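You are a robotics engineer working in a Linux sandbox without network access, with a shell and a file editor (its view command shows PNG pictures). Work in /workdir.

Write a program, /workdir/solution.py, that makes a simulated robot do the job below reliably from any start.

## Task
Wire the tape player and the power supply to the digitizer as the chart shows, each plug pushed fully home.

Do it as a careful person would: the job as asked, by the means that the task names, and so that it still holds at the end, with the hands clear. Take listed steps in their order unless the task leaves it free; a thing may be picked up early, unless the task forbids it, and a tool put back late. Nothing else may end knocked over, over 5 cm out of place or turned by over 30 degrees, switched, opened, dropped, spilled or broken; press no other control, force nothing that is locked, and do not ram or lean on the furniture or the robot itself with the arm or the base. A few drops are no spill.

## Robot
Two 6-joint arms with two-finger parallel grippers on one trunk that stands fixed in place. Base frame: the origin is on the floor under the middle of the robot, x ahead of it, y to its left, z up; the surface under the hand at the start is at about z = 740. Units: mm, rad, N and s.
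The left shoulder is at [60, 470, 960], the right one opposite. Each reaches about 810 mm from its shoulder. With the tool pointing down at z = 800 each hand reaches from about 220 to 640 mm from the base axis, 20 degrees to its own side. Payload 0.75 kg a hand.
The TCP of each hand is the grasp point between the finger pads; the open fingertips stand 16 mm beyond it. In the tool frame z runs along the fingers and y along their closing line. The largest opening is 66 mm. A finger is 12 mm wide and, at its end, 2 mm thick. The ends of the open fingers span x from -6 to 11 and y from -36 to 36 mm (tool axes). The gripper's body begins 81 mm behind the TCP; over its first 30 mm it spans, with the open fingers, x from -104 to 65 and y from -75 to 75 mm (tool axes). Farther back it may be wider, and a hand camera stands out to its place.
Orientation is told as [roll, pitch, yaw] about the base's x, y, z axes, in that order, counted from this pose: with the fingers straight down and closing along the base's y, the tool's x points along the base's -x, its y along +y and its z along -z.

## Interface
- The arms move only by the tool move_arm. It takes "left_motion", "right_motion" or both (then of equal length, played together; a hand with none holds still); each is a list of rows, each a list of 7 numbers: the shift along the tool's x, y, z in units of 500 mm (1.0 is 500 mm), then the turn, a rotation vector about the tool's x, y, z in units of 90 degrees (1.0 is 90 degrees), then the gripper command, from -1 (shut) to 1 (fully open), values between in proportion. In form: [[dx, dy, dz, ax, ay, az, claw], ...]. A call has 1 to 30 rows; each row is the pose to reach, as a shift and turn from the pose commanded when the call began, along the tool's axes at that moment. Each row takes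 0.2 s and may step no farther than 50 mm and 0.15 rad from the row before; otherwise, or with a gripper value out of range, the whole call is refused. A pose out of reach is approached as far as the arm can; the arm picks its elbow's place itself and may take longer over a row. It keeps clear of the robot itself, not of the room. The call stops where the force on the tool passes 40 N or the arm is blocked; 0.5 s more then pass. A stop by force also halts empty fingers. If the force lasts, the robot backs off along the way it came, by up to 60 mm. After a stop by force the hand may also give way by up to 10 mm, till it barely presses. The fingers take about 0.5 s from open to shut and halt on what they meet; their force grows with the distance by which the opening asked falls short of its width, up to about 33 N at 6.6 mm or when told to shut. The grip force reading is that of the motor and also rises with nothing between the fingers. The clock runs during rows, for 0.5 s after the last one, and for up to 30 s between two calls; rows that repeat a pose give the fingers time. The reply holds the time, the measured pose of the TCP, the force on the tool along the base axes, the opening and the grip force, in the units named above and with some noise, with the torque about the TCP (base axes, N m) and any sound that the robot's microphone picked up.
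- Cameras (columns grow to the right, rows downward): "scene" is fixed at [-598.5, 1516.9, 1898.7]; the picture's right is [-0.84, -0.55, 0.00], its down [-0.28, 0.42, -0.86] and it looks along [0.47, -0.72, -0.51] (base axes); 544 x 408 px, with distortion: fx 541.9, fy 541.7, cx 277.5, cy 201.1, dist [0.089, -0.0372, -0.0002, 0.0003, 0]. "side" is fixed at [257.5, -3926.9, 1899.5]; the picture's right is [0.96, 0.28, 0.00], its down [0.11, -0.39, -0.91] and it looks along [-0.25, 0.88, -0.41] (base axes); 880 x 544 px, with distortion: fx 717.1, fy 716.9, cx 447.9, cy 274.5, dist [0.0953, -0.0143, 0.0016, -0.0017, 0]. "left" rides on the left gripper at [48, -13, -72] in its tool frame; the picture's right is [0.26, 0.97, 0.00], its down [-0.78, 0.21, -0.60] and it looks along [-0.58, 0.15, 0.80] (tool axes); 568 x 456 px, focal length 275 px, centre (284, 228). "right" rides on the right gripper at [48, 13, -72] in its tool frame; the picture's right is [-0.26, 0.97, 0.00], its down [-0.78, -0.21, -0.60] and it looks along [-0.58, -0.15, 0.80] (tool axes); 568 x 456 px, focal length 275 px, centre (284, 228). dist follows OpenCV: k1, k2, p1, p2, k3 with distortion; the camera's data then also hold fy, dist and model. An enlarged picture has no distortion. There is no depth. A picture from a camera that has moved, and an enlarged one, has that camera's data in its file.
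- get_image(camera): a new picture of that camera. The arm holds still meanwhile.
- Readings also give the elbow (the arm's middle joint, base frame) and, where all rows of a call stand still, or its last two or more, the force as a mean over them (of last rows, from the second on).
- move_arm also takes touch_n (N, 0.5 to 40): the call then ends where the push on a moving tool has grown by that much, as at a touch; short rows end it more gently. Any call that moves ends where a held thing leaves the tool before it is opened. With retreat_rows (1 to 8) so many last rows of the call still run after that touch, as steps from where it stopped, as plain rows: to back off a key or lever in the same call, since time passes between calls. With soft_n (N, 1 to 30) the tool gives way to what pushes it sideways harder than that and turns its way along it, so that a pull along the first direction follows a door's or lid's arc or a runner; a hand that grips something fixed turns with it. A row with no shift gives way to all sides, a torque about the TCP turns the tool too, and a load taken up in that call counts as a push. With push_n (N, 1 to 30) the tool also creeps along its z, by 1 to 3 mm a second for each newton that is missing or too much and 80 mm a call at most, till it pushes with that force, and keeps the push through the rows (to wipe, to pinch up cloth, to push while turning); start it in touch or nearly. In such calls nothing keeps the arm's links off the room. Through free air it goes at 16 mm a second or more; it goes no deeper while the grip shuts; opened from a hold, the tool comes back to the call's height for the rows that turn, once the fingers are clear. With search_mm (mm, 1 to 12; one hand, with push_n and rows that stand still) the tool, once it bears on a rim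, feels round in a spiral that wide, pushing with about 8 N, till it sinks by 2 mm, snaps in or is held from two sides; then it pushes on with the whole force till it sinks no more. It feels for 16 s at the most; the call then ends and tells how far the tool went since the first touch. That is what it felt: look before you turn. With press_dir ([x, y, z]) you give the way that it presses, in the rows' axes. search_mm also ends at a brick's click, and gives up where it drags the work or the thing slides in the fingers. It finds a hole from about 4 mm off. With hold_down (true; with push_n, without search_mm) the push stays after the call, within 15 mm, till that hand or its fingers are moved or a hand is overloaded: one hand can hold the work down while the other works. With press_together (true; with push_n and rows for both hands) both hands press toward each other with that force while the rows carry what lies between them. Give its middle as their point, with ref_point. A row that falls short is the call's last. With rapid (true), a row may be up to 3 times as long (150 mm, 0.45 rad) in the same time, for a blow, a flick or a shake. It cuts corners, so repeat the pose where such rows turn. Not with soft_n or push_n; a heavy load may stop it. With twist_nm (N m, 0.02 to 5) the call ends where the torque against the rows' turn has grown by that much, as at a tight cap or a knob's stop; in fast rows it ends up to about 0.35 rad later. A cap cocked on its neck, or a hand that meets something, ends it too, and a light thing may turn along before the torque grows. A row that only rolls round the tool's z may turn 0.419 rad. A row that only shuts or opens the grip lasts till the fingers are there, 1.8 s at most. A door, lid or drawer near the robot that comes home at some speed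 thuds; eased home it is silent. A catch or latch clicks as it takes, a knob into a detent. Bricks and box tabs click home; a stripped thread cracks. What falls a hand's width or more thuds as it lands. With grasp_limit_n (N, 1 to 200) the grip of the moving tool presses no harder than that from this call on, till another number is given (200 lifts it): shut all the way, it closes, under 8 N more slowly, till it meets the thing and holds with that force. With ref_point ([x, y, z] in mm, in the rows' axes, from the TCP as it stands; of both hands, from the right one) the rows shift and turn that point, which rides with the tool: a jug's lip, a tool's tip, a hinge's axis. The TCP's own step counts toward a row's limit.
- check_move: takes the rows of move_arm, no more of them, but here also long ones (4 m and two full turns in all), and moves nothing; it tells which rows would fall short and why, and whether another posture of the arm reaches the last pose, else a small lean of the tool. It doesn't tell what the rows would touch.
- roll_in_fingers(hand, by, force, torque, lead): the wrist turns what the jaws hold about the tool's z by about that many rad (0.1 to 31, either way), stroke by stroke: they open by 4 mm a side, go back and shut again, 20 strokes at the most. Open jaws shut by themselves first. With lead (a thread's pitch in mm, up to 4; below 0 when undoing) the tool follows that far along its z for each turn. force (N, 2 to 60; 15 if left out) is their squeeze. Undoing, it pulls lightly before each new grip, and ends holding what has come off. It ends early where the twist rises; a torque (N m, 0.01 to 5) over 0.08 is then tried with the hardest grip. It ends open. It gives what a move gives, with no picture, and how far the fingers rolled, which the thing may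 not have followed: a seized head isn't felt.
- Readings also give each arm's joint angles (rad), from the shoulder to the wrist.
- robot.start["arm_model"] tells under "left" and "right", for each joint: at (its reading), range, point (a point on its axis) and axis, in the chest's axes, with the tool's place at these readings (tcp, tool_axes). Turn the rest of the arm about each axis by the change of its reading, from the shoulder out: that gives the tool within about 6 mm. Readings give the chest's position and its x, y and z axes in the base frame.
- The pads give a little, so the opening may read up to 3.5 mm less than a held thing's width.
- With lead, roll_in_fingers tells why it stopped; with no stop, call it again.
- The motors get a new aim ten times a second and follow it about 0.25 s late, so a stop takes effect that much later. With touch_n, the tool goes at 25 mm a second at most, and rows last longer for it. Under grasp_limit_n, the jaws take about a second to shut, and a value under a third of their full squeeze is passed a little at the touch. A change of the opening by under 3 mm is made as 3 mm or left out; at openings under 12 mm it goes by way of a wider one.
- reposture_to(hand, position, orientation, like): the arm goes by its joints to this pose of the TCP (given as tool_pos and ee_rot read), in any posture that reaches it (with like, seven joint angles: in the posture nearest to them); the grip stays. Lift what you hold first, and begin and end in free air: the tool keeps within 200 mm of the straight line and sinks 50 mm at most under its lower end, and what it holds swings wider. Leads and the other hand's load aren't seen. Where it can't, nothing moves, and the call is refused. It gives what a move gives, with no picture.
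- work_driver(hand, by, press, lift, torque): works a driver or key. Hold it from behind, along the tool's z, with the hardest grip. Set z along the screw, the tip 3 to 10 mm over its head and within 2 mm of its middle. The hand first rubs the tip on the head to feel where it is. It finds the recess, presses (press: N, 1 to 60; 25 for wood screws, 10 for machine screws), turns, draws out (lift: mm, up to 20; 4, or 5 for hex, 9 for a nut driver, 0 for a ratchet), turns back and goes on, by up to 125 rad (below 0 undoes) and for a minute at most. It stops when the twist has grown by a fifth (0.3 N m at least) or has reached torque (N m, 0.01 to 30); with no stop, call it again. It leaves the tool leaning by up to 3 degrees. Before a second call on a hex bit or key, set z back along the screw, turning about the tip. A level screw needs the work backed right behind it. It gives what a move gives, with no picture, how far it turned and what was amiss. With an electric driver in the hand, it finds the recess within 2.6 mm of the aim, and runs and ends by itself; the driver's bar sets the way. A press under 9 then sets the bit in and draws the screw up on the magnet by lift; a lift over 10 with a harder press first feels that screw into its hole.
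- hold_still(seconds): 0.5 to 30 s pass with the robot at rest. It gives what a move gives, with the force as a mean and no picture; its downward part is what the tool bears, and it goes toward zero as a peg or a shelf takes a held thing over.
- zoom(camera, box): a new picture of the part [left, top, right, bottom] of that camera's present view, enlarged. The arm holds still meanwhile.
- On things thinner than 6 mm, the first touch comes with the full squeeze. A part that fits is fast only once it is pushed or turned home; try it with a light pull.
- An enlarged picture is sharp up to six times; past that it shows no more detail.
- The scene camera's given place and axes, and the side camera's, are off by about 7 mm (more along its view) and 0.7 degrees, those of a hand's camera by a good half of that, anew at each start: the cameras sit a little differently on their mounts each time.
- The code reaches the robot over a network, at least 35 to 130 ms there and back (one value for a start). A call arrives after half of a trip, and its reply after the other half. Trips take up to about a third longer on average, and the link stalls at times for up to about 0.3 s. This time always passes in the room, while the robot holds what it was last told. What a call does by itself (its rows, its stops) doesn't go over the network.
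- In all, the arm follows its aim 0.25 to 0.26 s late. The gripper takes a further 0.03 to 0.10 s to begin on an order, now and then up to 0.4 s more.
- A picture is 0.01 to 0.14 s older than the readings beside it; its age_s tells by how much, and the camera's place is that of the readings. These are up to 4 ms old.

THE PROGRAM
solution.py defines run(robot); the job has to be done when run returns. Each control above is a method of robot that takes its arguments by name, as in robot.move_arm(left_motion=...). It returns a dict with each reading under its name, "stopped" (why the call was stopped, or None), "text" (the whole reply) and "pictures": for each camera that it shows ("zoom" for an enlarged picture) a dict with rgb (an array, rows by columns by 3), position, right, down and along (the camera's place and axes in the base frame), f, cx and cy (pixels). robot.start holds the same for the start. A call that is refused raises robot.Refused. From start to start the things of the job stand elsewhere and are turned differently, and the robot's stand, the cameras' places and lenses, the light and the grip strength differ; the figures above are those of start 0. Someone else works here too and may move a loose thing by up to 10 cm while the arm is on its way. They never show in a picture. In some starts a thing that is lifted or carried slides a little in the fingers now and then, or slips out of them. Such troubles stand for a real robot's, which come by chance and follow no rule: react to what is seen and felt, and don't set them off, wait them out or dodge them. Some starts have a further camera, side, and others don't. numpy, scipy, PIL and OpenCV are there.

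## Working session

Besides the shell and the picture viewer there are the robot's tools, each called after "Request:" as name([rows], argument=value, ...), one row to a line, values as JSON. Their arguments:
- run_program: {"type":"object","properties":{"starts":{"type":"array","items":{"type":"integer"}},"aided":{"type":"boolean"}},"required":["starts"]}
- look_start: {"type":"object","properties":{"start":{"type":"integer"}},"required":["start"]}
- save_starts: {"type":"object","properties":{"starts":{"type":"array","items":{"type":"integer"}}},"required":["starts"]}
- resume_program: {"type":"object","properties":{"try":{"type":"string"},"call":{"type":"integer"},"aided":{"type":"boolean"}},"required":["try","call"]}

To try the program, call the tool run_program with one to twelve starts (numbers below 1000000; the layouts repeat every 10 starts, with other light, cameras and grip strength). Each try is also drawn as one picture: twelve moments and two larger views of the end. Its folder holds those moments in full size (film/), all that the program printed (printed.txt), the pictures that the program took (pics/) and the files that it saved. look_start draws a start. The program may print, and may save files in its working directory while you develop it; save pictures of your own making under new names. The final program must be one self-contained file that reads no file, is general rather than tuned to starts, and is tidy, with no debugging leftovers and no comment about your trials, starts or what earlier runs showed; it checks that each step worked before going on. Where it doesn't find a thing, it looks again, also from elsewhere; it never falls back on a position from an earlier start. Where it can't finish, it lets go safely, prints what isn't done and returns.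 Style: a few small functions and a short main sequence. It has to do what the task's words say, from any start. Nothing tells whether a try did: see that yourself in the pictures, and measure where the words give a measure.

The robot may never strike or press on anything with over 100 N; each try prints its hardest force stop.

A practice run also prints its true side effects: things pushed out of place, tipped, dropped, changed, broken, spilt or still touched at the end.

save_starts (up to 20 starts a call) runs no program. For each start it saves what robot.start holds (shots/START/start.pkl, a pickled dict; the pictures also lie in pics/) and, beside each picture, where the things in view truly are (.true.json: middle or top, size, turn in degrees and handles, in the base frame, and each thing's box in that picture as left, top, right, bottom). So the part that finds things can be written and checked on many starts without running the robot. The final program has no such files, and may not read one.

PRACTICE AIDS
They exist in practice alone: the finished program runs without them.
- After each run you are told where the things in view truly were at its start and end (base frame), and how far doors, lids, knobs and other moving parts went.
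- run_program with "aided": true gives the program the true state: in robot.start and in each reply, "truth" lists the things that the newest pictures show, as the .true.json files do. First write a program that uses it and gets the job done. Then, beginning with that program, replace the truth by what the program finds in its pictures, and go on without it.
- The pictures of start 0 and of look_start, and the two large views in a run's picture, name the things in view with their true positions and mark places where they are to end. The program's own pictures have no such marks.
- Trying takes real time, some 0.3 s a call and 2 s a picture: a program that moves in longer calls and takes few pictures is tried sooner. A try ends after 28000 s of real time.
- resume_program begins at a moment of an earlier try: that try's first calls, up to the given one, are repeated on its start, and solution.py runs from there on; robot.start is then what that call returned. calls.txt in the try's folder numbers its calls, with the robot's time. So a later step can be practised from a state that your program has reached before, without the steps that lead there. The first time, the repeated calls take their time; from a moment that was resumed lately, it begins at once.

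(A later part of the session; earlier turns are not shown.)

```bash
cd /workdir && cat src/b_vision.py dev/hook.py dev/ed.py dev/st2.py dev/show.sh; diff tmp/src_034/i_act.py src/i_act.py
```

```text
# ---------------------------------------------------------------- pictures

# Sections of a finger in the tool frame: z, least and most x, least and most y outward from its pad.
FINGER = [(15, -2, 8.3, .5, 2), (-30, -18, 15, 4.7, 25), (-42, -23, 21, 5.7, 36), (-62, -30, 24, 7, 40)]
FINGER_PIECES = np.array([[(x, y, z) for z, *sides in pair for x in sides[:2] for y in sides[2:]]
                          for pair in zip(FINGER, FINGER[1:])])


class View:
    """A picture of a hand camera with the joint readings at which it was taken."""

    def __init__(self, arm, picture):
        self.arm, self.rgb, self.f = arm, picture["rgb"], picture["f"]
        self.centre = np.array([picture["cx"], picture["cy"]]) - .5
        self.size = np.array(self.rgb.shape[1::-1])
        self.width = float(arm.read("grip_width"))
        self.q = arm.joint_readings()
        q = arm.solve(arm.stand @ camera_reading(picture) @ inv(arm.given_mount), self.q)
        if q is not None and np.abs(q - self.q).max() > .004:
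            self.q = q
        lab = cv2.cvtColor(self.rgb.astype(np.float32) / 255, cv2.COLOR_RGB2Lab)
        self.lab = cv2.GaussianBlur(lab, (0, 0), .8)
        self.clear = self.finger_free((-1, 1), 1.5)

    def tool(self):
        return self.arm.tool_at(self.q + self.arm.offset)

    def camera(self):
        return self.tool() @ self.arm.mount

    def pixels(self, points):
        """Pixels of points that are given in the camera's frame."""
        return np.clip(self.centre + self.f * points[..., :2] / np.maximum(points[..., 2:], 1.), -2e4, 2e4)

    def project(self, points):
        return self.pixels(carry(inv(self.camera()), points))

    def on_level(self, pixels, z):
        """Where the rays through these pixels meet the height z."""
        camera = self.camera()
        rays = np.insert((pixels - self.centre) / self.f, 2, 1, axis=-1) @ camera[:3, :3].T
        return camera[:3, 3] + rays * (camera[2, 3] - z) / np.maximum(-rays[..., 2:], 1e-3)

    def cover(self, solids):
        """Mask of what these convex solids hide."""
        mask = np.zeros(self.rgb.shape[:2], np.uint8)
        for points in solids:
            cv2.fillConvexPoly(mask, cv2.convexHull(self.project(points).astype(np.int32)), 1)
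        return mask

    def finger_free(self, sides, margin):
        """Mask of what shows past the fingers on these sides, with a margin in mm."""
        fingers = [carry(self.tool(), (piece + (0, self.width / 2, 0)) * (1, side, 1))
                   for piece in FINGER_PIECES for side in sides]
        distance = cv2.distanceTransform(1 - self.cover(fingers), cv2.DIST_L2, 3)
        return (distance > margin * self.f / 90).astype(np.uint8)

    def hide(self, solids):
        """Leave out what lies behind these solids."""
        self.clear = self.clear * (1 - cv2.dilate(self.cover(solids), np.ones((5, 5))))
        return self


def sample(image, pixels, how=cv2.INTER_LINEAR):
    """Values of an image at these pixels; zero outside of it."""
    grid = pixels.reshape(len(pixels), -1, 2).astype(np.float32)
    return cv2.remap(image, grid, None, how).reshape(pixels.shape[:-1] + image.shape[2:])


def find_edges(view, pixels, normals, reach):
    """For each pixel, how far along its normal the best edge lies, and how steep that is."""
    steps = np.arange(-np.ceil(reach) - 1, np.ceil(reach) + 1.1, .5)
    beside = np.array([-1.2, 0, 1.2])[:, None] * (normals[:, None, ::-1] * (1, -1))
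    grid = (pixels[:, None] + steps[:, None] * normals[:, None])[:, :, None] + beside[:, None]
    profile = sample(view.lab, np.clip(grid, 0, view.size - 1)).mean(axis=2)
    slope = np.linalg.norm(profile[:, 2:] - profile[:, :-2], axis=2)
    peak = (slope[:, 1:-1] >= slope[:, :-2]) & (slope[:, 1:-1] >= slope[:, 2:])
    k = np.argmax(np.sqrt(slope[:, 1:-1]) * peak * np.exp(-(steps[2:-2] / reach) ** 2), axis=1)
    left, top, right = (slope[np.arange(len(k)), k + i] for i in range(3))
    fine = np.clip(.25 * (right - left) / np.maximum(2 * top - left - right, 1e-6), -.25, .25)
    return steps[k + 2] + fine, top * peak.any(axis=1)


class Fit:
    """The pose of a thing in a view, from the edges of its outline.

    outline(eye) gives the edge points that show from there, with their directions and how
    true each is (mm). The pose stays near the guess by the standard deviations in play.
    """

    def __init__(self, view, outline, guess, play, reach, clear=None):
        clear = view.clear if clear is None else clear
        first = inv(view.camera()) @ guess
        self.view, self.relative = view, first
        self.info, self.count, self.quality = np.zeros((6, 6)), 0, 0.
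        blur = max(1., view.f / 500)
        for width in np.geomspace(max(reach, 2 * blur), 2 * blur, 7).tolist() + [2 * blur] * 2:
            points, tangents, slack = outline(inv(self.relative)[:3, 3])
            seen = carry(self.relative, points)
            keep = (seen[:, 2] > 30) & (np.abs(view.pixels(seen) - view.size / 2) < view.size / 2 - 4).all(axis=1)
            if keep.sum() > 5:
                keep &= sample(clear, view.pixels(seen), cv2.INTER_NEAREST) > 0
            if keep.sum() <= 5:
                self.info, self.count, self.quality = np.zeros((6, 6)), 0, 0.
                return
            points, tangents, slack, seen = points[keep], tangents[keep], slack[keep], seen[keep]
            pixels, scale = view.pixels(seen), view.f / seen[:, 2]
            along = unit(view.pixels(carry(self.relative, points + .1 * tangents)) - pixels)
            normals = along[:, ::-1] * (1, -1)
            offset, steep = find_edges(view, pixels, normals, width)
            push = np.c_[normals, -(normals * seen[:, :2]).sum(axis=1) / seen[:, 2]] * scale[:, None]
            push = push @ self.relative[:3, :3]
            J = np.hstack([push, np.cross(points, push)])
            noise = np.hypot(.4 * blur, slack * scale)
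            step, tolerance = np.zeros(6), np.maximum(noise, width / 4)
            pull = twist(inv(self.relative) @ first) / play ** 2
            for _ in range(4):
                miss = (offset - J @ step) / tolerance
                weight = np.clip(steep - 1, 0, 3) / 3 / (1 + miss ** 2) ** 2 / noise ** 2
                self.info = J.T @ (J * weight[:, None])
                step = np.linalg.solve(self.info + np.diag(play ** -2.), J.T @ (weight * offset) + pull)
            self.relative = moved(self.relative, step)
            self.good = (np.abs(offset - J @ step) < 1.6 * noise) & (steep > 1.5)
            self.points, self.count, self.quality = points, int(self.good.sum()), self.good.mean()

    def pose(self):
        return self.view.camera() @ self.relative

    def whitener(self, floor):
        """W such that W @ twist is the error in standard deviations, with at least this floor."""
        info = self.info - self.info @ np.linalg.solve(self.info + np.diag(floor ** -2.), self.info)
        values, vectors = np.linalg.eigh(info * np.outer(floor, floor))
        return np.sqrt(np.maximum(values, 0))[:, None] * vectors.T / floor


def tints(rgb):
    """How red, yellow and blue each pixel is, whatever its brightness."""
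    r, g, b = np.moveaxis(rgb.astype(np.float32), -1, 0)
    total = r + g + b + 30
    return {"red": (r - np.maximum(g, b)) / total, "yellow": (np.minimum(r, g) - b) / total,
            "blue": (b - r) / total}


# ======== development hooks
import pickle as _pickle, traceback as _tb, zlib as _zlib, time as _time
np.set_printoptions(precision=1, suppress=True, linewidth=220, legacy="1.25")
_LOG, _FITS, _NOTES, _CELLS, _OVER = [], [], [], [], []


def note(*a, fit=None, quiet=False):
    def f(x):
        if isinstance(x, (float, np.floating)): return round(float(x), 2)
        if isinstance(x, (list, tuple)): return type(x)(f(y) for y in x)
        return x
    if fit is not None and fit.count: _FITS.append((len(_LOG) - 1, fit.relative, fit.points, fit.good))
    if not quiet: _NOTES.append(" ".join([f"[{len(_LOG) - 1}]"] + [(x if isinstance(x, str) else " ".join(str(f(x)).replace("array", "").split())) for x in a]))


class _Late(BaseException):
    pass


class _Spy:
    def __init__(self, robot):
        self._r, self.start, self.Refused = robot, robot.start, robot.Refused
        _LOG.append(("start", {}, robot.start))

    def __getattr__(self, name):
        def call(**k):
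            if _OVER: raise _Late()
            o = getattr(self._r, name)(**k)
            c = _CELLS[-1] if _CELLS else None
            kept = dict(o, pictures={n: dict(p, rgb=cv2.imencode(".jpg", p["rgb"][..., ::-1], [cv2.IMWRITE_JPEG_QUALITY, 97, cv2.IMWRITE_JPEG_SAMPLING_FACTOR, cv2.IMWRITE_JPEG_SAMPLING_FACTOR_444])[1]) for n, p in (o.get("pictures") or {}).items()})
            _LOG.append((name, k, kept, c and dict(arms=[(a.offset.copy(), a.mount.copy(), a.aim.copy()) for a in c.arms], sag=[a.sag.copy() for a in c.arms], table=c.table, stand=c.arms[0].stand.copy(), boxes=[None if b.frame is None else b.frame.copy() for b in c.boxes], filled=[set(b.filled) for b in c.boxes], plugs=[(p.colour, p.frame, (p.crowded, p.covered)) for p in c.plugs])))
            if o.get("stopped"): note("!!", name, o.get("stopped"))
            if o.get("heard"): note("heard", o.get("heard"))
            if o.get("clock", 0) > globals().get("_LIMIT", 1600): _OVER.append(1)
            return o
        return call


_cell_init = Cell.__init__
def _init(self, robot):
    _cell_init(self, robot); _CELLS.append(self)
Cell.__init__ = _init
_run = run


def run(robot):
    try:
        _run(_Spy(robot))
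    except _Late:
        print("cut short")
    except Exception:
        _NOTES.append(_tb.format_exc()); raise
    finally:
        _pickle.dump(_LOG, open("log.pkl", "wb")); _pickle.dump(_FITS, open("fits.pkl", "wb"))
        open("notes.txt", "w").write("\n".join(_NOTES) + f"\ncpu {_time.process_time():.0f} s, {sum(e[0] in ('zoom', 'get_image') for e in _LOG)} pictures\n")
def sub(f,a,b):
    s=open(f).read(); assert s.count(a)==1,(f,a,s.count(a)); open(f,'w').write(s.replace(a,b))
def cut(f,a,b,new):
    s=open(f).read(); i=s.index(a); j=s.index(b,i) if b else len(s); open(f,'w').write(s[:i]+new+s[j:])
A,B,C,D_,F,G,H,I,Z=['/workdir/src/'+x+'.py' for x in('a_base','b_vision','c_boxes','d_plugs','f_cell','g_survey','h_plan','i_act','z_main')]
"st2.py RUNPREFIX: per stroke: final force, steps, shove, result"
import sys,re,glob
num=lambda s:[float(x) for x in re.findall(r'-?\d+\.?\d*(?:e-?\d+)?',s)]
for d in sorted(glob.glob(f'runs/{sys.argv[1]}_*')):
    T=open(d+'/notes.txt').read(); out=d[-2:]+':'
    for m in re.finditer(r'\[(\d+)\] (JOB|AGAIN|push|TROUBLE|steady|!!)(.*(?:\n   .*)*)',T):
        k,r=m[2],m[3]
        if k in('JOB','AGAIN'): out+=f" |{m[1]}{k[0]} {r.split()[0][0]}{'t' if 'tape' in r else 's' if 'supply' in r else 'd'}{'L' if 'left' in r else 'R'}"
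        elif k=='steady': out+=' H'
        elif k=='push':
            L=r.split('\n'); b=[num(l.split('box')[1])[0] for l in L if 'box' in l]
            out+=f" {'+' if 'True' in L[0] else '-'}F{num(L[0])[0]:.0f}n{len(L)-1}s{b[-1] if b else 0:.0f}"
        else: out+=' !'+r[:28].strip() if k=='TROUBLE' else ''
    print(out)
show () 
{ 
    python3 - "$@" <<'EOF'
import sys,re
T=open(f'/workdir/runs/{sys.argv[1]}/notes.txt').read()
P=re.findall(r'\[\d+\] push.*(?:\n   .*)*',T)
for k in sys.argv[2:]: print(re.sub(r' +',' ',P[int(k)]))
EOF

}
33c33,34
<     fit = plug.fit_in(view, view.tool() @ held, play, view.finger_free([np.sign(view.arm.mount[1, 3])], .2))
---
>     clear = view.finger_free([np.sign(view.arm.mount[1, 3])], .2)
>     fit = plug.fit_in(view, view.tool() @ held, play, clear, pivots=(-4, 4, -8, 8, -13))
117,118c118,119
< RIM, ENTERED, HOME_GAP, MOST_SHOVE = 1.3, 3., 2., 40.
< LEANING_PUSH, FIRM_PUSH, MOST_PUSH, LEAN, HOLDING_FORCE = 17., 20., 27., 2.5, 21.
---
> RIM, ENTERED, HOME_GAP, MOST_SHOVE = 1.3, 3., 2., 15.
> MOST_PUSH, HOLDING_FORCE = 23., 21.
124,125c125,126
<     def __init__(self, arm, plug, held, box, roll):
<         self.arm, self.plug, self.held, self.box, self.roll = arm, plug, held, box, roll
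---
>     def __init__(self, cell, arm, plug, held, box, roll):
>         self.cell, self.arm, self.plug, self.held, self.box, self.roll = cell, arm, plug, held, box, roll
147c148
<         pushed = [level(carry(view.tool() @ held, np.array([gap, 0, 0])), heading(self.jack[:3, 0])) for gap in (3.5, 0)]
---
>         pushed = [level(carry(view.tool() @ held, np.array([gap, 0, 0])), heading(self.jack[:3, 0])) for gap in (8, 4, 0)]
154d154
<         self.box.shoved += self.inside * (inv(self.jack) @ fit.pose())[0, 3]
161,162c161
<         """Shift the plug along the jack's axes, pushing it in and leaning on it with these forces, a row each."""
<         axes, pin = self.jack[:3, :3], carry(self.held, np.array([3, 0, 0]))
---
>         """Shift the plug along the jack's axes and push it in with these forces, a row each."""
164,165c163,172
<         self.arm.send([self.arm.lead(axes @ shift * part, axes @ (push, 0, -lean), pin)
<                        for part, (push, lean) in zip(parts, forces)])
---
>         self.arm.send([self.lead(np.multiply(shift, part), (force, 0, 0)) for part, force in zip(parts, forces)])
> 
>     def lead(self, shift, force, turn=(0, 0, 0)):
>         axes = self.jack[:3, :3]
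>         return self.arm.lead(axes @ shift, axes @ force, carry(self.held, GRIPPED), axes @ turn)
> 
>     def has_room(self):
>         """Whether the hand can still bring the plug home, which may have pivoted in the fingers."""
>         q = self.arm.solve(self.tool_for(self.plug.pin), self.arm.joints())
>         return q is not None and self.cell.room(self.arm, q, RELEASE_OPENING) > -1
174a182,183
>                 if not self.has_room():
>                     break
182c191
<             if self.inside and depth > max(4.5, self.plug.pin - 7) or np.linalg.norm(offset) > 3:
---
>             if self.inside or np.linalg.norm(offset) > 3:
185c194
<             self.push((forward, *np.subtract(aim, offset) * (not self.inside)), [(0, 0)] * 2 + [(push, 0)] * 3)
---
>             self.push((forward, *np.subtract(aim, offset) * (not self.inside)), [0, 0, push, push, push])
201c210
<         """Draw a plug that is not home out of the jack, lifting a little. True if it came."""
---
>         """Draw a plug that is not home out of the jack. True if it came."""
203c212
<             self.push((-self.tip()[0] / 2 - 3, 0, 0), [(0, -1)] + [(-pull, -2)] * 3 + [(0, 0)] * 2)
---
>             self.push((-self.tip()[0] / 2 - 3, 0, 0), [0, -pull, -pull, -pull, 0, 0])
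208,209c217,218
<     def go_home(self, lean):
<         """Push in strokes till the plug is heard to snap or seen to be home.
---
>     def slant(self, pin):
>         """The shift and turn of the hand that would set the plug straight behind a pin with this offset.
211c220
<         Leaning on the plug keeps a light box from sliding, but too much of it jams the pin.
---
>         The plug pivots between the pads, so the hand need not turn about their line.
213,221c222,248
<         push, heard = LEANING_PUSH if lean else FIRM_PUSH, len(self.arm.heard)
<         for _ in range(5):
<             shoved, rising = self.box.shoved, [(2, 0), (4, lean / 2), (7, lean), (4 + push / 2, lean)]
<             self.push((2, 0, -.8 * bool(lean)), rising + [(push, lean)] * 2 + [(6, lean / 2), (4, 0), (4, 0)])
<             note("push", push, lean, self.tip()[0], self.tip()[1:])
<             seen = self.look()
<             if "snap" in self.arm.heard[heard:] or seen and self.tip()[0] > self.plug.pin - 1:
<                 return True
<             if not seen or self.box.shoved > MOST_SHOVE or lean and not (self.draw_out() and self.enter()):
---
>         tool = inv(self.jack) @ self.arm.tool()
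>         turn = np.cross((tool @ self.held)[:3, 0], (1, 0, 0))
>         return pin - carry(tool @ self.held, GRIPPED)[1:], turn - tool[:3, 1] * (turn @ tool[:3, 1])
> 
>     def stroke(self, slides):
>         """Push in small steps, and harder only while the plug is straight and stuck. True if it went home."""
>         heard, start, push, side, trace = len(self.arm.heard), self.jack, 4., np.zeros(2), []
>         fine = np.clip(1.5 * self.arm.stiffness(start[:3, 0], carry(self.held, GRIPPED)), .7, 2) if slides else 2
>         seen, home = self.tip(), False
>         for _ in range(45):
>             depth, (aside, turn) = self.tip()[0], self.slant(seen[1:])
>             side += aside - np.clip(aside, -.3, .3)
>             self.arm.send([self.lead((.8, *aside), (push, *side), turn)])
>             trace.append("\n   F%.1f %s d%.1f e%s" % (push, side, self.tip()[0], self.slant(seen[1:])[0]))
>             trace[-1] += " R%.0f" % (self.arm.read("force") @ -self.jack[:3, 0])
>             snapped = "snap" in self.arm.heard[heard:]
>             if abs(self.tip()[0] - seen[0]) > .7 and not snapped:
>                 jack = self.jack
>                 if not self.look():
>                     break
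>                 seen = self.tip()
>                 push -= 2 * ((inv(jack) @ self.jack)[0, 3] > 1)
>                 trace[-1] += " SEEN %s ang %s box %s" % (seen, np.degrees((inv(self.jack) @ self.arm.tool() @ self.held)[1:3, 0]), (twist(inv(start) @ self.jack) / spread(1, 1))[[0, 1, 5]])
>             elif self.tip()[0] < depth + .4 and np.linalg.norm(self.slant(seen[1:])[0]) < .6:
>                 push += 2 if push < 8 else fine
>             home = snapped or seen[0] > self.plug.pin - .3
>             if home or push > MOST_PUSH or (inv(start) @ self.jack)[0, 3] > MOST_SHOVE:
223,227c250,256
<             if self.box.shoved > shoved + 3:
<                 lean = min(lean + 1.5, 3.5)
<             else:
<                 push, lean = min(push + 3, MOST_PUSH), .6 * lean
<         return False
---
>         note("push", push, fine, self.tip()[0], home, *trace)
>         self.push((1, 0, 0), [push / 2, 3])
>         return self.look() and self.tip()[0] > self.plug.pin - 1 or "snap" in self.arm.heard[heard:]
> 
>     def go_home(self, slides):
>         """Push till the plug is heard to snap or seen to be home; after a vain stroke it is set in anew."""
>         return self.stroke(slides) or self.draw_out() and self.enter() and self.stroke(slides)
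232,233c261
<     """Press a box onto the table with a hand's shut fingertips; gives whether they bear on it."""
<     top = carry(helper.tool_at(down), FINGERTIP)[2] - HOVER
---
>     """Press a box onto the table with a hand's shut fingertips."""
241c269
<         yield abs(carry(helper.tool(), FINGERTIP)[2] - top) < 7
---
>         yield
248,249c276,277
< def push_home(cell, insertion, may_swap):
<     """Push a plug home whose pin is in the jack, with the other hand holding a light box if it can.
---
> def push_home(cell, insertion):
>     """Push a plug home whose pin is in the jack.
251c279
<     If the box could be held only with the hands swapped, and that is allowed, the plug is just lodged.
---
>     A light box is held by the other hand or, where that can't get there, by leaning a little on the plug.
253,265c281,284
<     arm, box, colour = insertion.arm, insertion.box, insertion.plug.colour
<     if not box.light:
<         return insertion.go_home(0)
<     steady = way_to_steady(cell, arm, arm.joints(), box, colour)
<     if steady:
<         with steadied(cell.other(arm), *steady) as firm:
<             return insertion.go_home(0 if firm else LEAN)
<     swapped = may_swap and grips_in_jack(cell, box, colour).get(cell.other(arm))
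<     if swapped and way_to_steady(cell, cell.other(arm), swapped.q, box, colour):
<         note("swap")
<         insertion.push((1, 0, 0), [(4, 0)] + [(8, 0)] * 3)
<         return False
<     return insertion.go_home(LEAN)
---
>     arm, box = insertion.arm, insertion.box
>     steady = box.light and way_to_steady(cell, arm, arm.joints(), box, insertion.plug.colour)
>     with steadied(cell.other(arm), *steady) if steady else contextlib.nullcontext():
>         return insertion.go_home(box.light and not steady)
268c287
< def plug_in(cell, insertion, may_swap):
---
> def plug_in(cell, insertion):
273c292
<             home = push_home(cell, insertion, may_swap)
---
>             home = push_home(cell, insertion)
303c322
<         way, jack = way_to_insert(cell, arm, box, plug.colour, held), box.jack(plug.colour)
---
>         way, jack = way_to_insert(cell, arm, box, plug.colour, held, gap=.5), box.jack(plug.colour)
324c343
<             insertion = Insertion(arm, plug, way.held, box, way.roll)
---
>             insertion = Insertion(cell, arm, plug, way.held, box, way.roll)
327c346
<             plug_in(cell, insertion, may_swap=True)
---
>             plug_in(cell, insertion)
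331c350
<     """Grip a plug that stands out of its jack, with an arm that the other can help, and push it home."""
---
>     """Grip a plug that stands out of its jack, if possible with an arm that the other can help, and push it home."""
336c355
<     arm = min(grips, key=lambda arm: (unhelped[arm], grips[arm].cost))
---
>     arm = min(grips, key=lambda arm: grips[arm].cost + 3 * unhelped[arm])
343c362
<     insertion = Insertion(arm, plug, look_in_hand(arm, plug, way.held), box, way.roll)
---
>     insertion = Insertion(cell, arm, plug, look_in_hand(arm, plug, way.held), box, way.roll)
345c364
<         plug_in(cell, insertion, may_swap=False)
---
>         plug_in(cell, insertion)
```

```bash
cd /workdir; for f in a_base b_vision c_boxes d_plugs f_cell g_survey h_plan z_main; do diff tmp/src_034/$f.py src/$f.py; done; ls runs | tail -80 | tr '\n' ' '
```

```text
199c199
<             self.aim = self.joint_readings()
---
>             self.aim, self.astray = self.joint_readings(), True
257,264c257,271
<     def lead(self, shift, force, point):
<         """The command for a small shift of the tool against friction, and against a force at a point of it."""
<         q = self.joints()
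<         T, _, J = self.chain(q)
<         shift, force, (middle, band) = shift @ T[:3, :3], force @ T[:3, :3], self.friction(q)
<         rates = np.linalg.solve(J, np.r_[unit(shift), 0, 0, 0])
<         return (q + middle + np.clip(rates / .0005, -1, 1) * band + np.linalg.norm(shift) * rates
<                 + np.r_[force, np.cross(point, force)] @ J / STIFFNESS)
---
>     def jacobian(self, point):
>         """How a point of the tool moves, and the tool turns, with each joint; in the base's axes."""
>         T, _, J = self.chain(self.joints())
>         return adjoint(pose(carry(T, np.zeros(3)) - carry(T, point))) @ np.kron(np.eye(2), T[:3, :3]) @ J
> 
>     def stiffness(self, way, point):
>         """The force, in N a mm, with which a point of the tool resists along this way."""
>         return 1 / ((way @ self.jacobian(point)[:3]) ** 2 / STIFFNESS).sum()
> 
>     def lead(self, shift, force, point, turn=(0, 0, 0)):
>         """The command for a small shift and turn of a point of the tool, against friction and against a force there."""
>         q, J = self.joints(), self.jacobian(point)
>         change, (middle, band) = np.linalg.solve(J, np.r_[shift, turn]), self.friction(q)
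>         edge = np.clip(change / np.linalg.norm(shift) / .0005, -1, 1)
>         return q + middle + edge * band + change + force @ J[:3] / STIFFNESS
25c25
<         self.name, self.jacks, self.frame, self.filled, self.shoved = name, jacks, None, set(), 0.
---
>         self.name, self.jacks, self.frame, self.filled = name, jacks, None, set()
7c7
< MIDDLE = np.array([-14., 0, 0])
---
> MIDDLE, GRIPPED = np.array([-14., 0, 0]), np.array([-17., 0, 0])
45,46c45,46
<     def fit_in(self, view, guess, play, clear=None):
<         """The best fit from near a guess; it is tried farther afield only if it is poor."""
---
>     def fit_in(self, view, guess, play, clear=None, pivots=()):
>         """The best fit from near a guess. If that is poor, the plug is also tried shifted, and pivoted in a grip."""
48,50c48,52
<         for shift in ((0, 0, 0), (-1, 0, 0), (1, 0, 0), (0, -1, 0), (0, 1, 0), (-2, 0, 0), (2, 0, 0)):
<             fit = Fit(view, self.outline, guess @ pose(shift * play[:3]), play, reach, clear)
<             best = fit if best is None or fit.count > best.count else best
---
>         steps = [(pose((x, y, 0) * play[:3]), 1) for x, y in ((0, 0), (-1, 0), (1, 0), (0, -1), (0, 1), (-2, 0), (2, 0))]
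>         steps += [(pose(GRIPPED, (0, pivot * DEG, 0)) @ pose(-GRIPPED), 1.12) for pivot in pivots]
>         for step, gain in steps:
>             fit = Fit(view, self.outline, guess @ step, play, reach, clear)
>             best = fit if best is None or fit.count > gain * best.count else best
11c11
< GRIPPED, FINGERTIP, HOVER = np.array([-17., 0, 0]), np.array([0, 0, 16.]), 8.
---
> FINGERTIP, HOVER = np.array([0, 0, 16.]), 8.
40c40
< def best_way(cell, arm, options, goal=None):
---
> def best_way(cell, arm, options, goal=None, gap=2.):
46c46
<             ways.append(Way(cost + cell.strain(arm, q, opening) + swing(arm, q, goal), q, opening, held, roll))
---
>             ways.append(Way(cost + cell.strain(arm, q, opening, gap) + swing(arm, q, goal), q, opening, held, roll))
63c63
< def way_to_insert(cell, arm, box, colour, held):
---
> def way_to_insert(cell, arm, box, colour, held, gap=2.):
65c65,66
<     return best_way(cell, arm, [(2 * abs(roll), box.jack(colour), roll, held, RELEASE_OPENING) for roll in JACK_ROLLS])
---
>     options = [(2 * abs(roll), box.jack(colour), roll, held, RELEASE_OPENING) for roll in JACK_ROLLS]
>     return best_way(cell, arm, options, gap=gap)
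86c87,89
<         if (all(apart(busy, limbs(helper, between, 0)) > 40 for between in way)
---
>         fingers, body, _ = limbs(helper, down, 0)
>         if (min(cell.player.distance(fingers).min(), cell.gaps(body).min()) > HOVER + 6
>                 and all(apart(busy, limbs(helper, between, 0)) > 40 for between in way)
104c107
<     def hinders(box, colour):
---
>     def rooms(box, colour):
105a109,112
>         return np.array([max(cell.room(arm, way.q, way.opening) for (arm, _), way in other.items()) for other in others])
> 
>     def hinders(box, colour):
>         before = rooms(box, colour)
107c114
<         rooms = [max(cell.room(arm, way.q, way.opening) for (arm, _), way in other.items()) for other in others]
---
>         after = rooms(box, colour)
109c116
<         return min(rooms, default=np.inf) < 2
---
>         return (after < np.minimum(before - .5, 6)).any()
024_start8 025_start8 026_start8 027_start8 028_start8 029_start8 030_start8 031_start8 032_start8 033_start8 033_start9 034_start20 034_start21 034_start22 034_start23 034_start24 034_start25 034_start26 034_start27 034_start28 034_start29 035_start28 036_start28 037_start30 037_start31 037_start32 037_start33 037_start34 037_start35 037_start36 037_start37 037_start38 037_start39 037_start48 037_start57 038_start28 038_start30 038_start31 038_start32 038_start33 038_start34 038_start35 038_start36 038_start37 038_start38 038_start39 038_start48 039_start18 039_start28 039_start30 039_start31 039_start32 039_start33 039_start34 039_start38 039_start39 039_start48 039_start58 039_start8 040_start18 040_start28 040_start30 040_start31 040_start32 040_start33 040_start34 040_start38 040_start39 040_start48 040_start58 040_start8 041_start18 041_start28 041_start38 041_start48 041_start58 041_start68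 041_start78 041_start8 041_start88 
```

```bash
cd /workdir && cat tmp/e23.py; cat tmp/t17.py; cat tmp/e22.py
```

```text
_LIMIT = 570
def colours_due(cell):
    return {"yellow": ways_to_insert(cell, cell.digitizer, "yellow")}

def lead2(ins, shift, force, scale):
    arm, axes = ins.arm, ins.jack[:3, :3]
    q, J = arm.joints(), arm.jacobian(carry(ins.held, GRIPPED))
    change, (middle, band) = np.linalg.solve(J, np.r_[axes @ shift, 0, 0, 0]), arm.friction(q)
    edge = np.clip(change / np.linalg.norm(shift) / scale, -1, 1)
    return q + middle + edge * band + change + (axes @ force) @ J[:3] / STIFFNESS

def rapid(arm, path):
    units = np.r_[[500] * 3, [np.pi / 2] * 3]
    start, aims = inv(arm.tool_at(arm.aim)), np.array(path) - arm.offset
    rows = [[*twist(start @ arm.tool_at(q)) / units, -1] for q in aims]
    arm.call(arm.robot.move_arm, aims[-1], rapid=True, **{f"{arm.side}_motion": np.array(rows).tolist()})

def variant(ins, k):
    arm, S = ins.arm, .003
    if k == 0:
        for firmer in range(3):
            if ins.tip()[0] > 7: break
            ins.push((2.5, 0, 0), [0, 0, 5 + firmer, 5 + firmer, 5 + firmer]); ins.look()
        F = [(2, 0), (4, 1), (7, 2), (12, 2), (16, 2), (16, 2), (6, 1), (4, 0), (4, 0)]
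        parts = np.clip(np.arange(9) / 2 - .5, .001, 1)
        return [lead2(ins, np.array([2, 0, -.8]) * p, (f, 0, -l), .0005) for p, (f, l) in zip(parts, F)]
    if k == 1:
        return [lead2(ins, (s, 0, 0), (f, 0, 0), S) for s, f in ((3, 3), (6, 9), (9, 15), (9, 15), (9, 5), (9, 3))]
    end = [lead2(ins, (12, 0, 0), (3, 0, 0), S)] * 3
    if k == 2: return [lead2(ins, (70, 0, 0), (8, 0, 0), S)] + end
    if k == 3: return [lead2(ins, (105, 0, 0), (8, 0, 0), S), lead2(ins, (-10, 0, 0), (0, 0, 0), 1)] + end
    if k == 4: return [lead2(ins, (70, 0, -5), (8, 0, 0), S)] + end

def draw_out(self):
    for pull in (5, 9, 13, 17):
        self.push((-self.tip()[0] / 2 - 3, 0, 0), [0, -pull, -pull, -pull, 0, 0])
        if self.look() and not self.inside:
            return True
    return False

def drag_back(ins, home):
    for _ in range(2):
        s = (inv(home) @ ins.jack)[:3, 3]
        if s[0] < 6 or not ins.inside: return
        back = (inv(ins.jack) @ home)[:3, 3] * min(1, 20 / s[0]); turn = np.clip(twist(inv(ins.jack) @ home)[5], -.05, .05)
        path = [ins.lead((0, 0, 2), (4, 0, 4)), ins.lead((0, 0, 3), (1, 0, 6))]
        path += [ins.lead(back * p + (0, 0, 3), (-4, 0, 6), (0, 0, turn * p)) for p in (.2, .5, .8, 1, 1)]
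        path += [ins.lead(back + (0, 0, -1), (0, 0, 0), (0, 0, turn))] * 2
        j = ins.jack
        ins.arm.send(path)
        seen = ins.look()
        note("BACK", back[:2], "seen", seen, ins.tip(), "box", (twist(inv(j) @ ins.jack) / spread(1, 1))[[0, 1, 2, 5]])

def push_home(cell, ins):
    arm, home = ins.arm, ins.jack
    order = np.random.default_rng(int(cell.robot.start["left_tool_pos"][1] * 10)).permutation(5)
    for k in list(order) * 3:
        path = variant(ins, k)
        j, d0, heard, t0 = ins.jack, ins.tip(), len(arm.heard), arm.tool()
        a0 = np.degrees((inv(ins.jack) @ arm.tool() @ ins.held)[1:3, 0])
        try: rapid(arm, path)
        except Trouble as t: note("stopped", k, t); break
        moved_by = (arm.tool() - t0)[:3, 3] @ j[:3, :3]
        seen = ins.look()
        note("TAP", k, "snap" in arm.heard[heard:], "pop" in arm.heard[heard:], "from", d0, a0, "hand", moved_by, "seen", seen, ins.tip(), "box", (twist(inv(j) @ ins.jack) / spread(1, 1))[[0, 1, 5]])
        if not seen: break
        drag_back(ins, home)
        if not ((not ins.inside or draw_out(ins)) and ins.enter()):
            note("no reentry"); break
    _OVER.append(1)
    return True
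exec(open('/workdir/dev/off.py').read())
L=pickle.load(open('/workdir/tmp/layouts.pkl','rb'))
log=pickle.load(open('/workdir/runs/008_start0/log.pkl','rb'))
for s,T in L.items():
    cell=Cell(types.SimpleNamespace(start=log[0][2])); t0=time.time()
    for b in cell.boxes:
        t=[t for t in T if t['name']==b.name][0]; b.frame=level((*t['centre'][:2],740),(t['yaw']+90)*DEG)@pose((-b.depth/2,0,0))
    out=''
    for box,colour in [(cell.digitizer,c) for c in cell.digitizer.jacks]+[(cell.supply,'black')]:
        box.filled={colour}; out+=f' | {box.name[0]}{colour[0]}'
        for arm,w in grips_in_jack(cell,box,colour).items():
            o=way_to_steady(cell,arm,w.q,box,colour); h=cell.other(arm)
            out+=f' {arm.side[0]}{w.cost:.0f}:'+('-' if not o else '(%d,%d)'%tuple(carry(inv(box.frame)@h.tool_at(o[1]),FINGERTIP)[:2].round()))
        box.filled=set()
    print(s,out,round(time.time()-t0),flush=True)

_LIMIT = 560
_due = colours_due
def colours_due(cell):
    want = "black" if int(cell.robot.start["left_tool_pos"][0] * 10) % 2 else "yellow"
    if cell.tried_grips[2:] or cell.tried_pulls[1:]: return {c: ways_to_insert(cell, cell.digitizer, c) for c in ("black", "yellow")}
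    return {want: ways_to_insert(cell, cell.digitizer, want)}

def stroke(self, first):
    heard, start, push, lean, side, trace = len(self.arm.heard), self.jack, 4., 0., np.zeros(2), []
    fine = np.clip(1.5 * self.arm.stiffness(start[:3, 0], carry(self.held, GRIPPED)), 1, 2)
    seen, home, rest = self.tip(), False, self.jack
    for _ in range(45):
        depth, (aside, turn) = self.tip()[0], self.slant(seen[1:])
        if lean:
            aside[1] = -.3
        side += aside - np.clip(aside, -.3, .3)
        self.arm.send([self.lead((.8, *aside), (push, side[0], side[1] - lean), turn)])
        trace.append("\n   F%.1f %s d%.1f e%s" % (push, side - (0, lean), self.tip()[0], self.slant(seen[1:])[0]))
        trace[-1] += " R%.0f" % (self.arm.read("force") @ -self.jack[:3, 0])
        snapped = "snap" in self.arm.heard[heard:]
        if abs(self.tip()[0] - seen[0]) > .7 and not snapped:
            if not self.look():
                break
            seen = self.tip()
            if (inv(rest) @ self.jack)[0, 3] > 1.3 and seen[0] > self.plug.pin - 6.5:
                rest, lean = self.jack, min(lean + 2.5 if lean else first, 14)
                push -= 1
            trace[-1] += " SEEN %s ang %s box %s" % (seen, np.degrees((inv(self.jack) @ self.arm.tool() @ self.held)[1:3, 0]), (twist(inv(start) @ self.jack) / spread(1, 1))[[0, 1, 5]])
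        elif self.tip()[0] < depth + .4 and np.linalg.norm(self.slant(seen[1:])[0] * (1, not lean)) < .6:
            push += 2 if push < 8 else fine
        home = snapped or seen[0] > self.plug.pin - .3
        if home or push > MOST_PUSH or (inv(start) @ self.jack)[0, 3] > MOST_SHOVE:
            break
    note("push", push, fine, self.tip()[0], home, *trace)
    self.push((1, 0, 0), [push / 2, 3])
    self.look()
    return home

def draw_out(self):
    for pull in (5, 9, 13, 17):
        self.push((-self.tip()[0] / 2 - 3, 0, 0), [0, -pull, -pull, -pull, 0, 0])
        if self.look() and not self.inside:
            return True
    return False

def push_home(cell, ins):
    for first in (5, 2.5, 8, 5):
        note("STATIC", ins.plug.colour, ins.arm.side, stroke(ins, first))
        if not (draw_out(ins) and ins.enter()):
            note("no reentry"); break
    _OVER.append(1)
    return True
```

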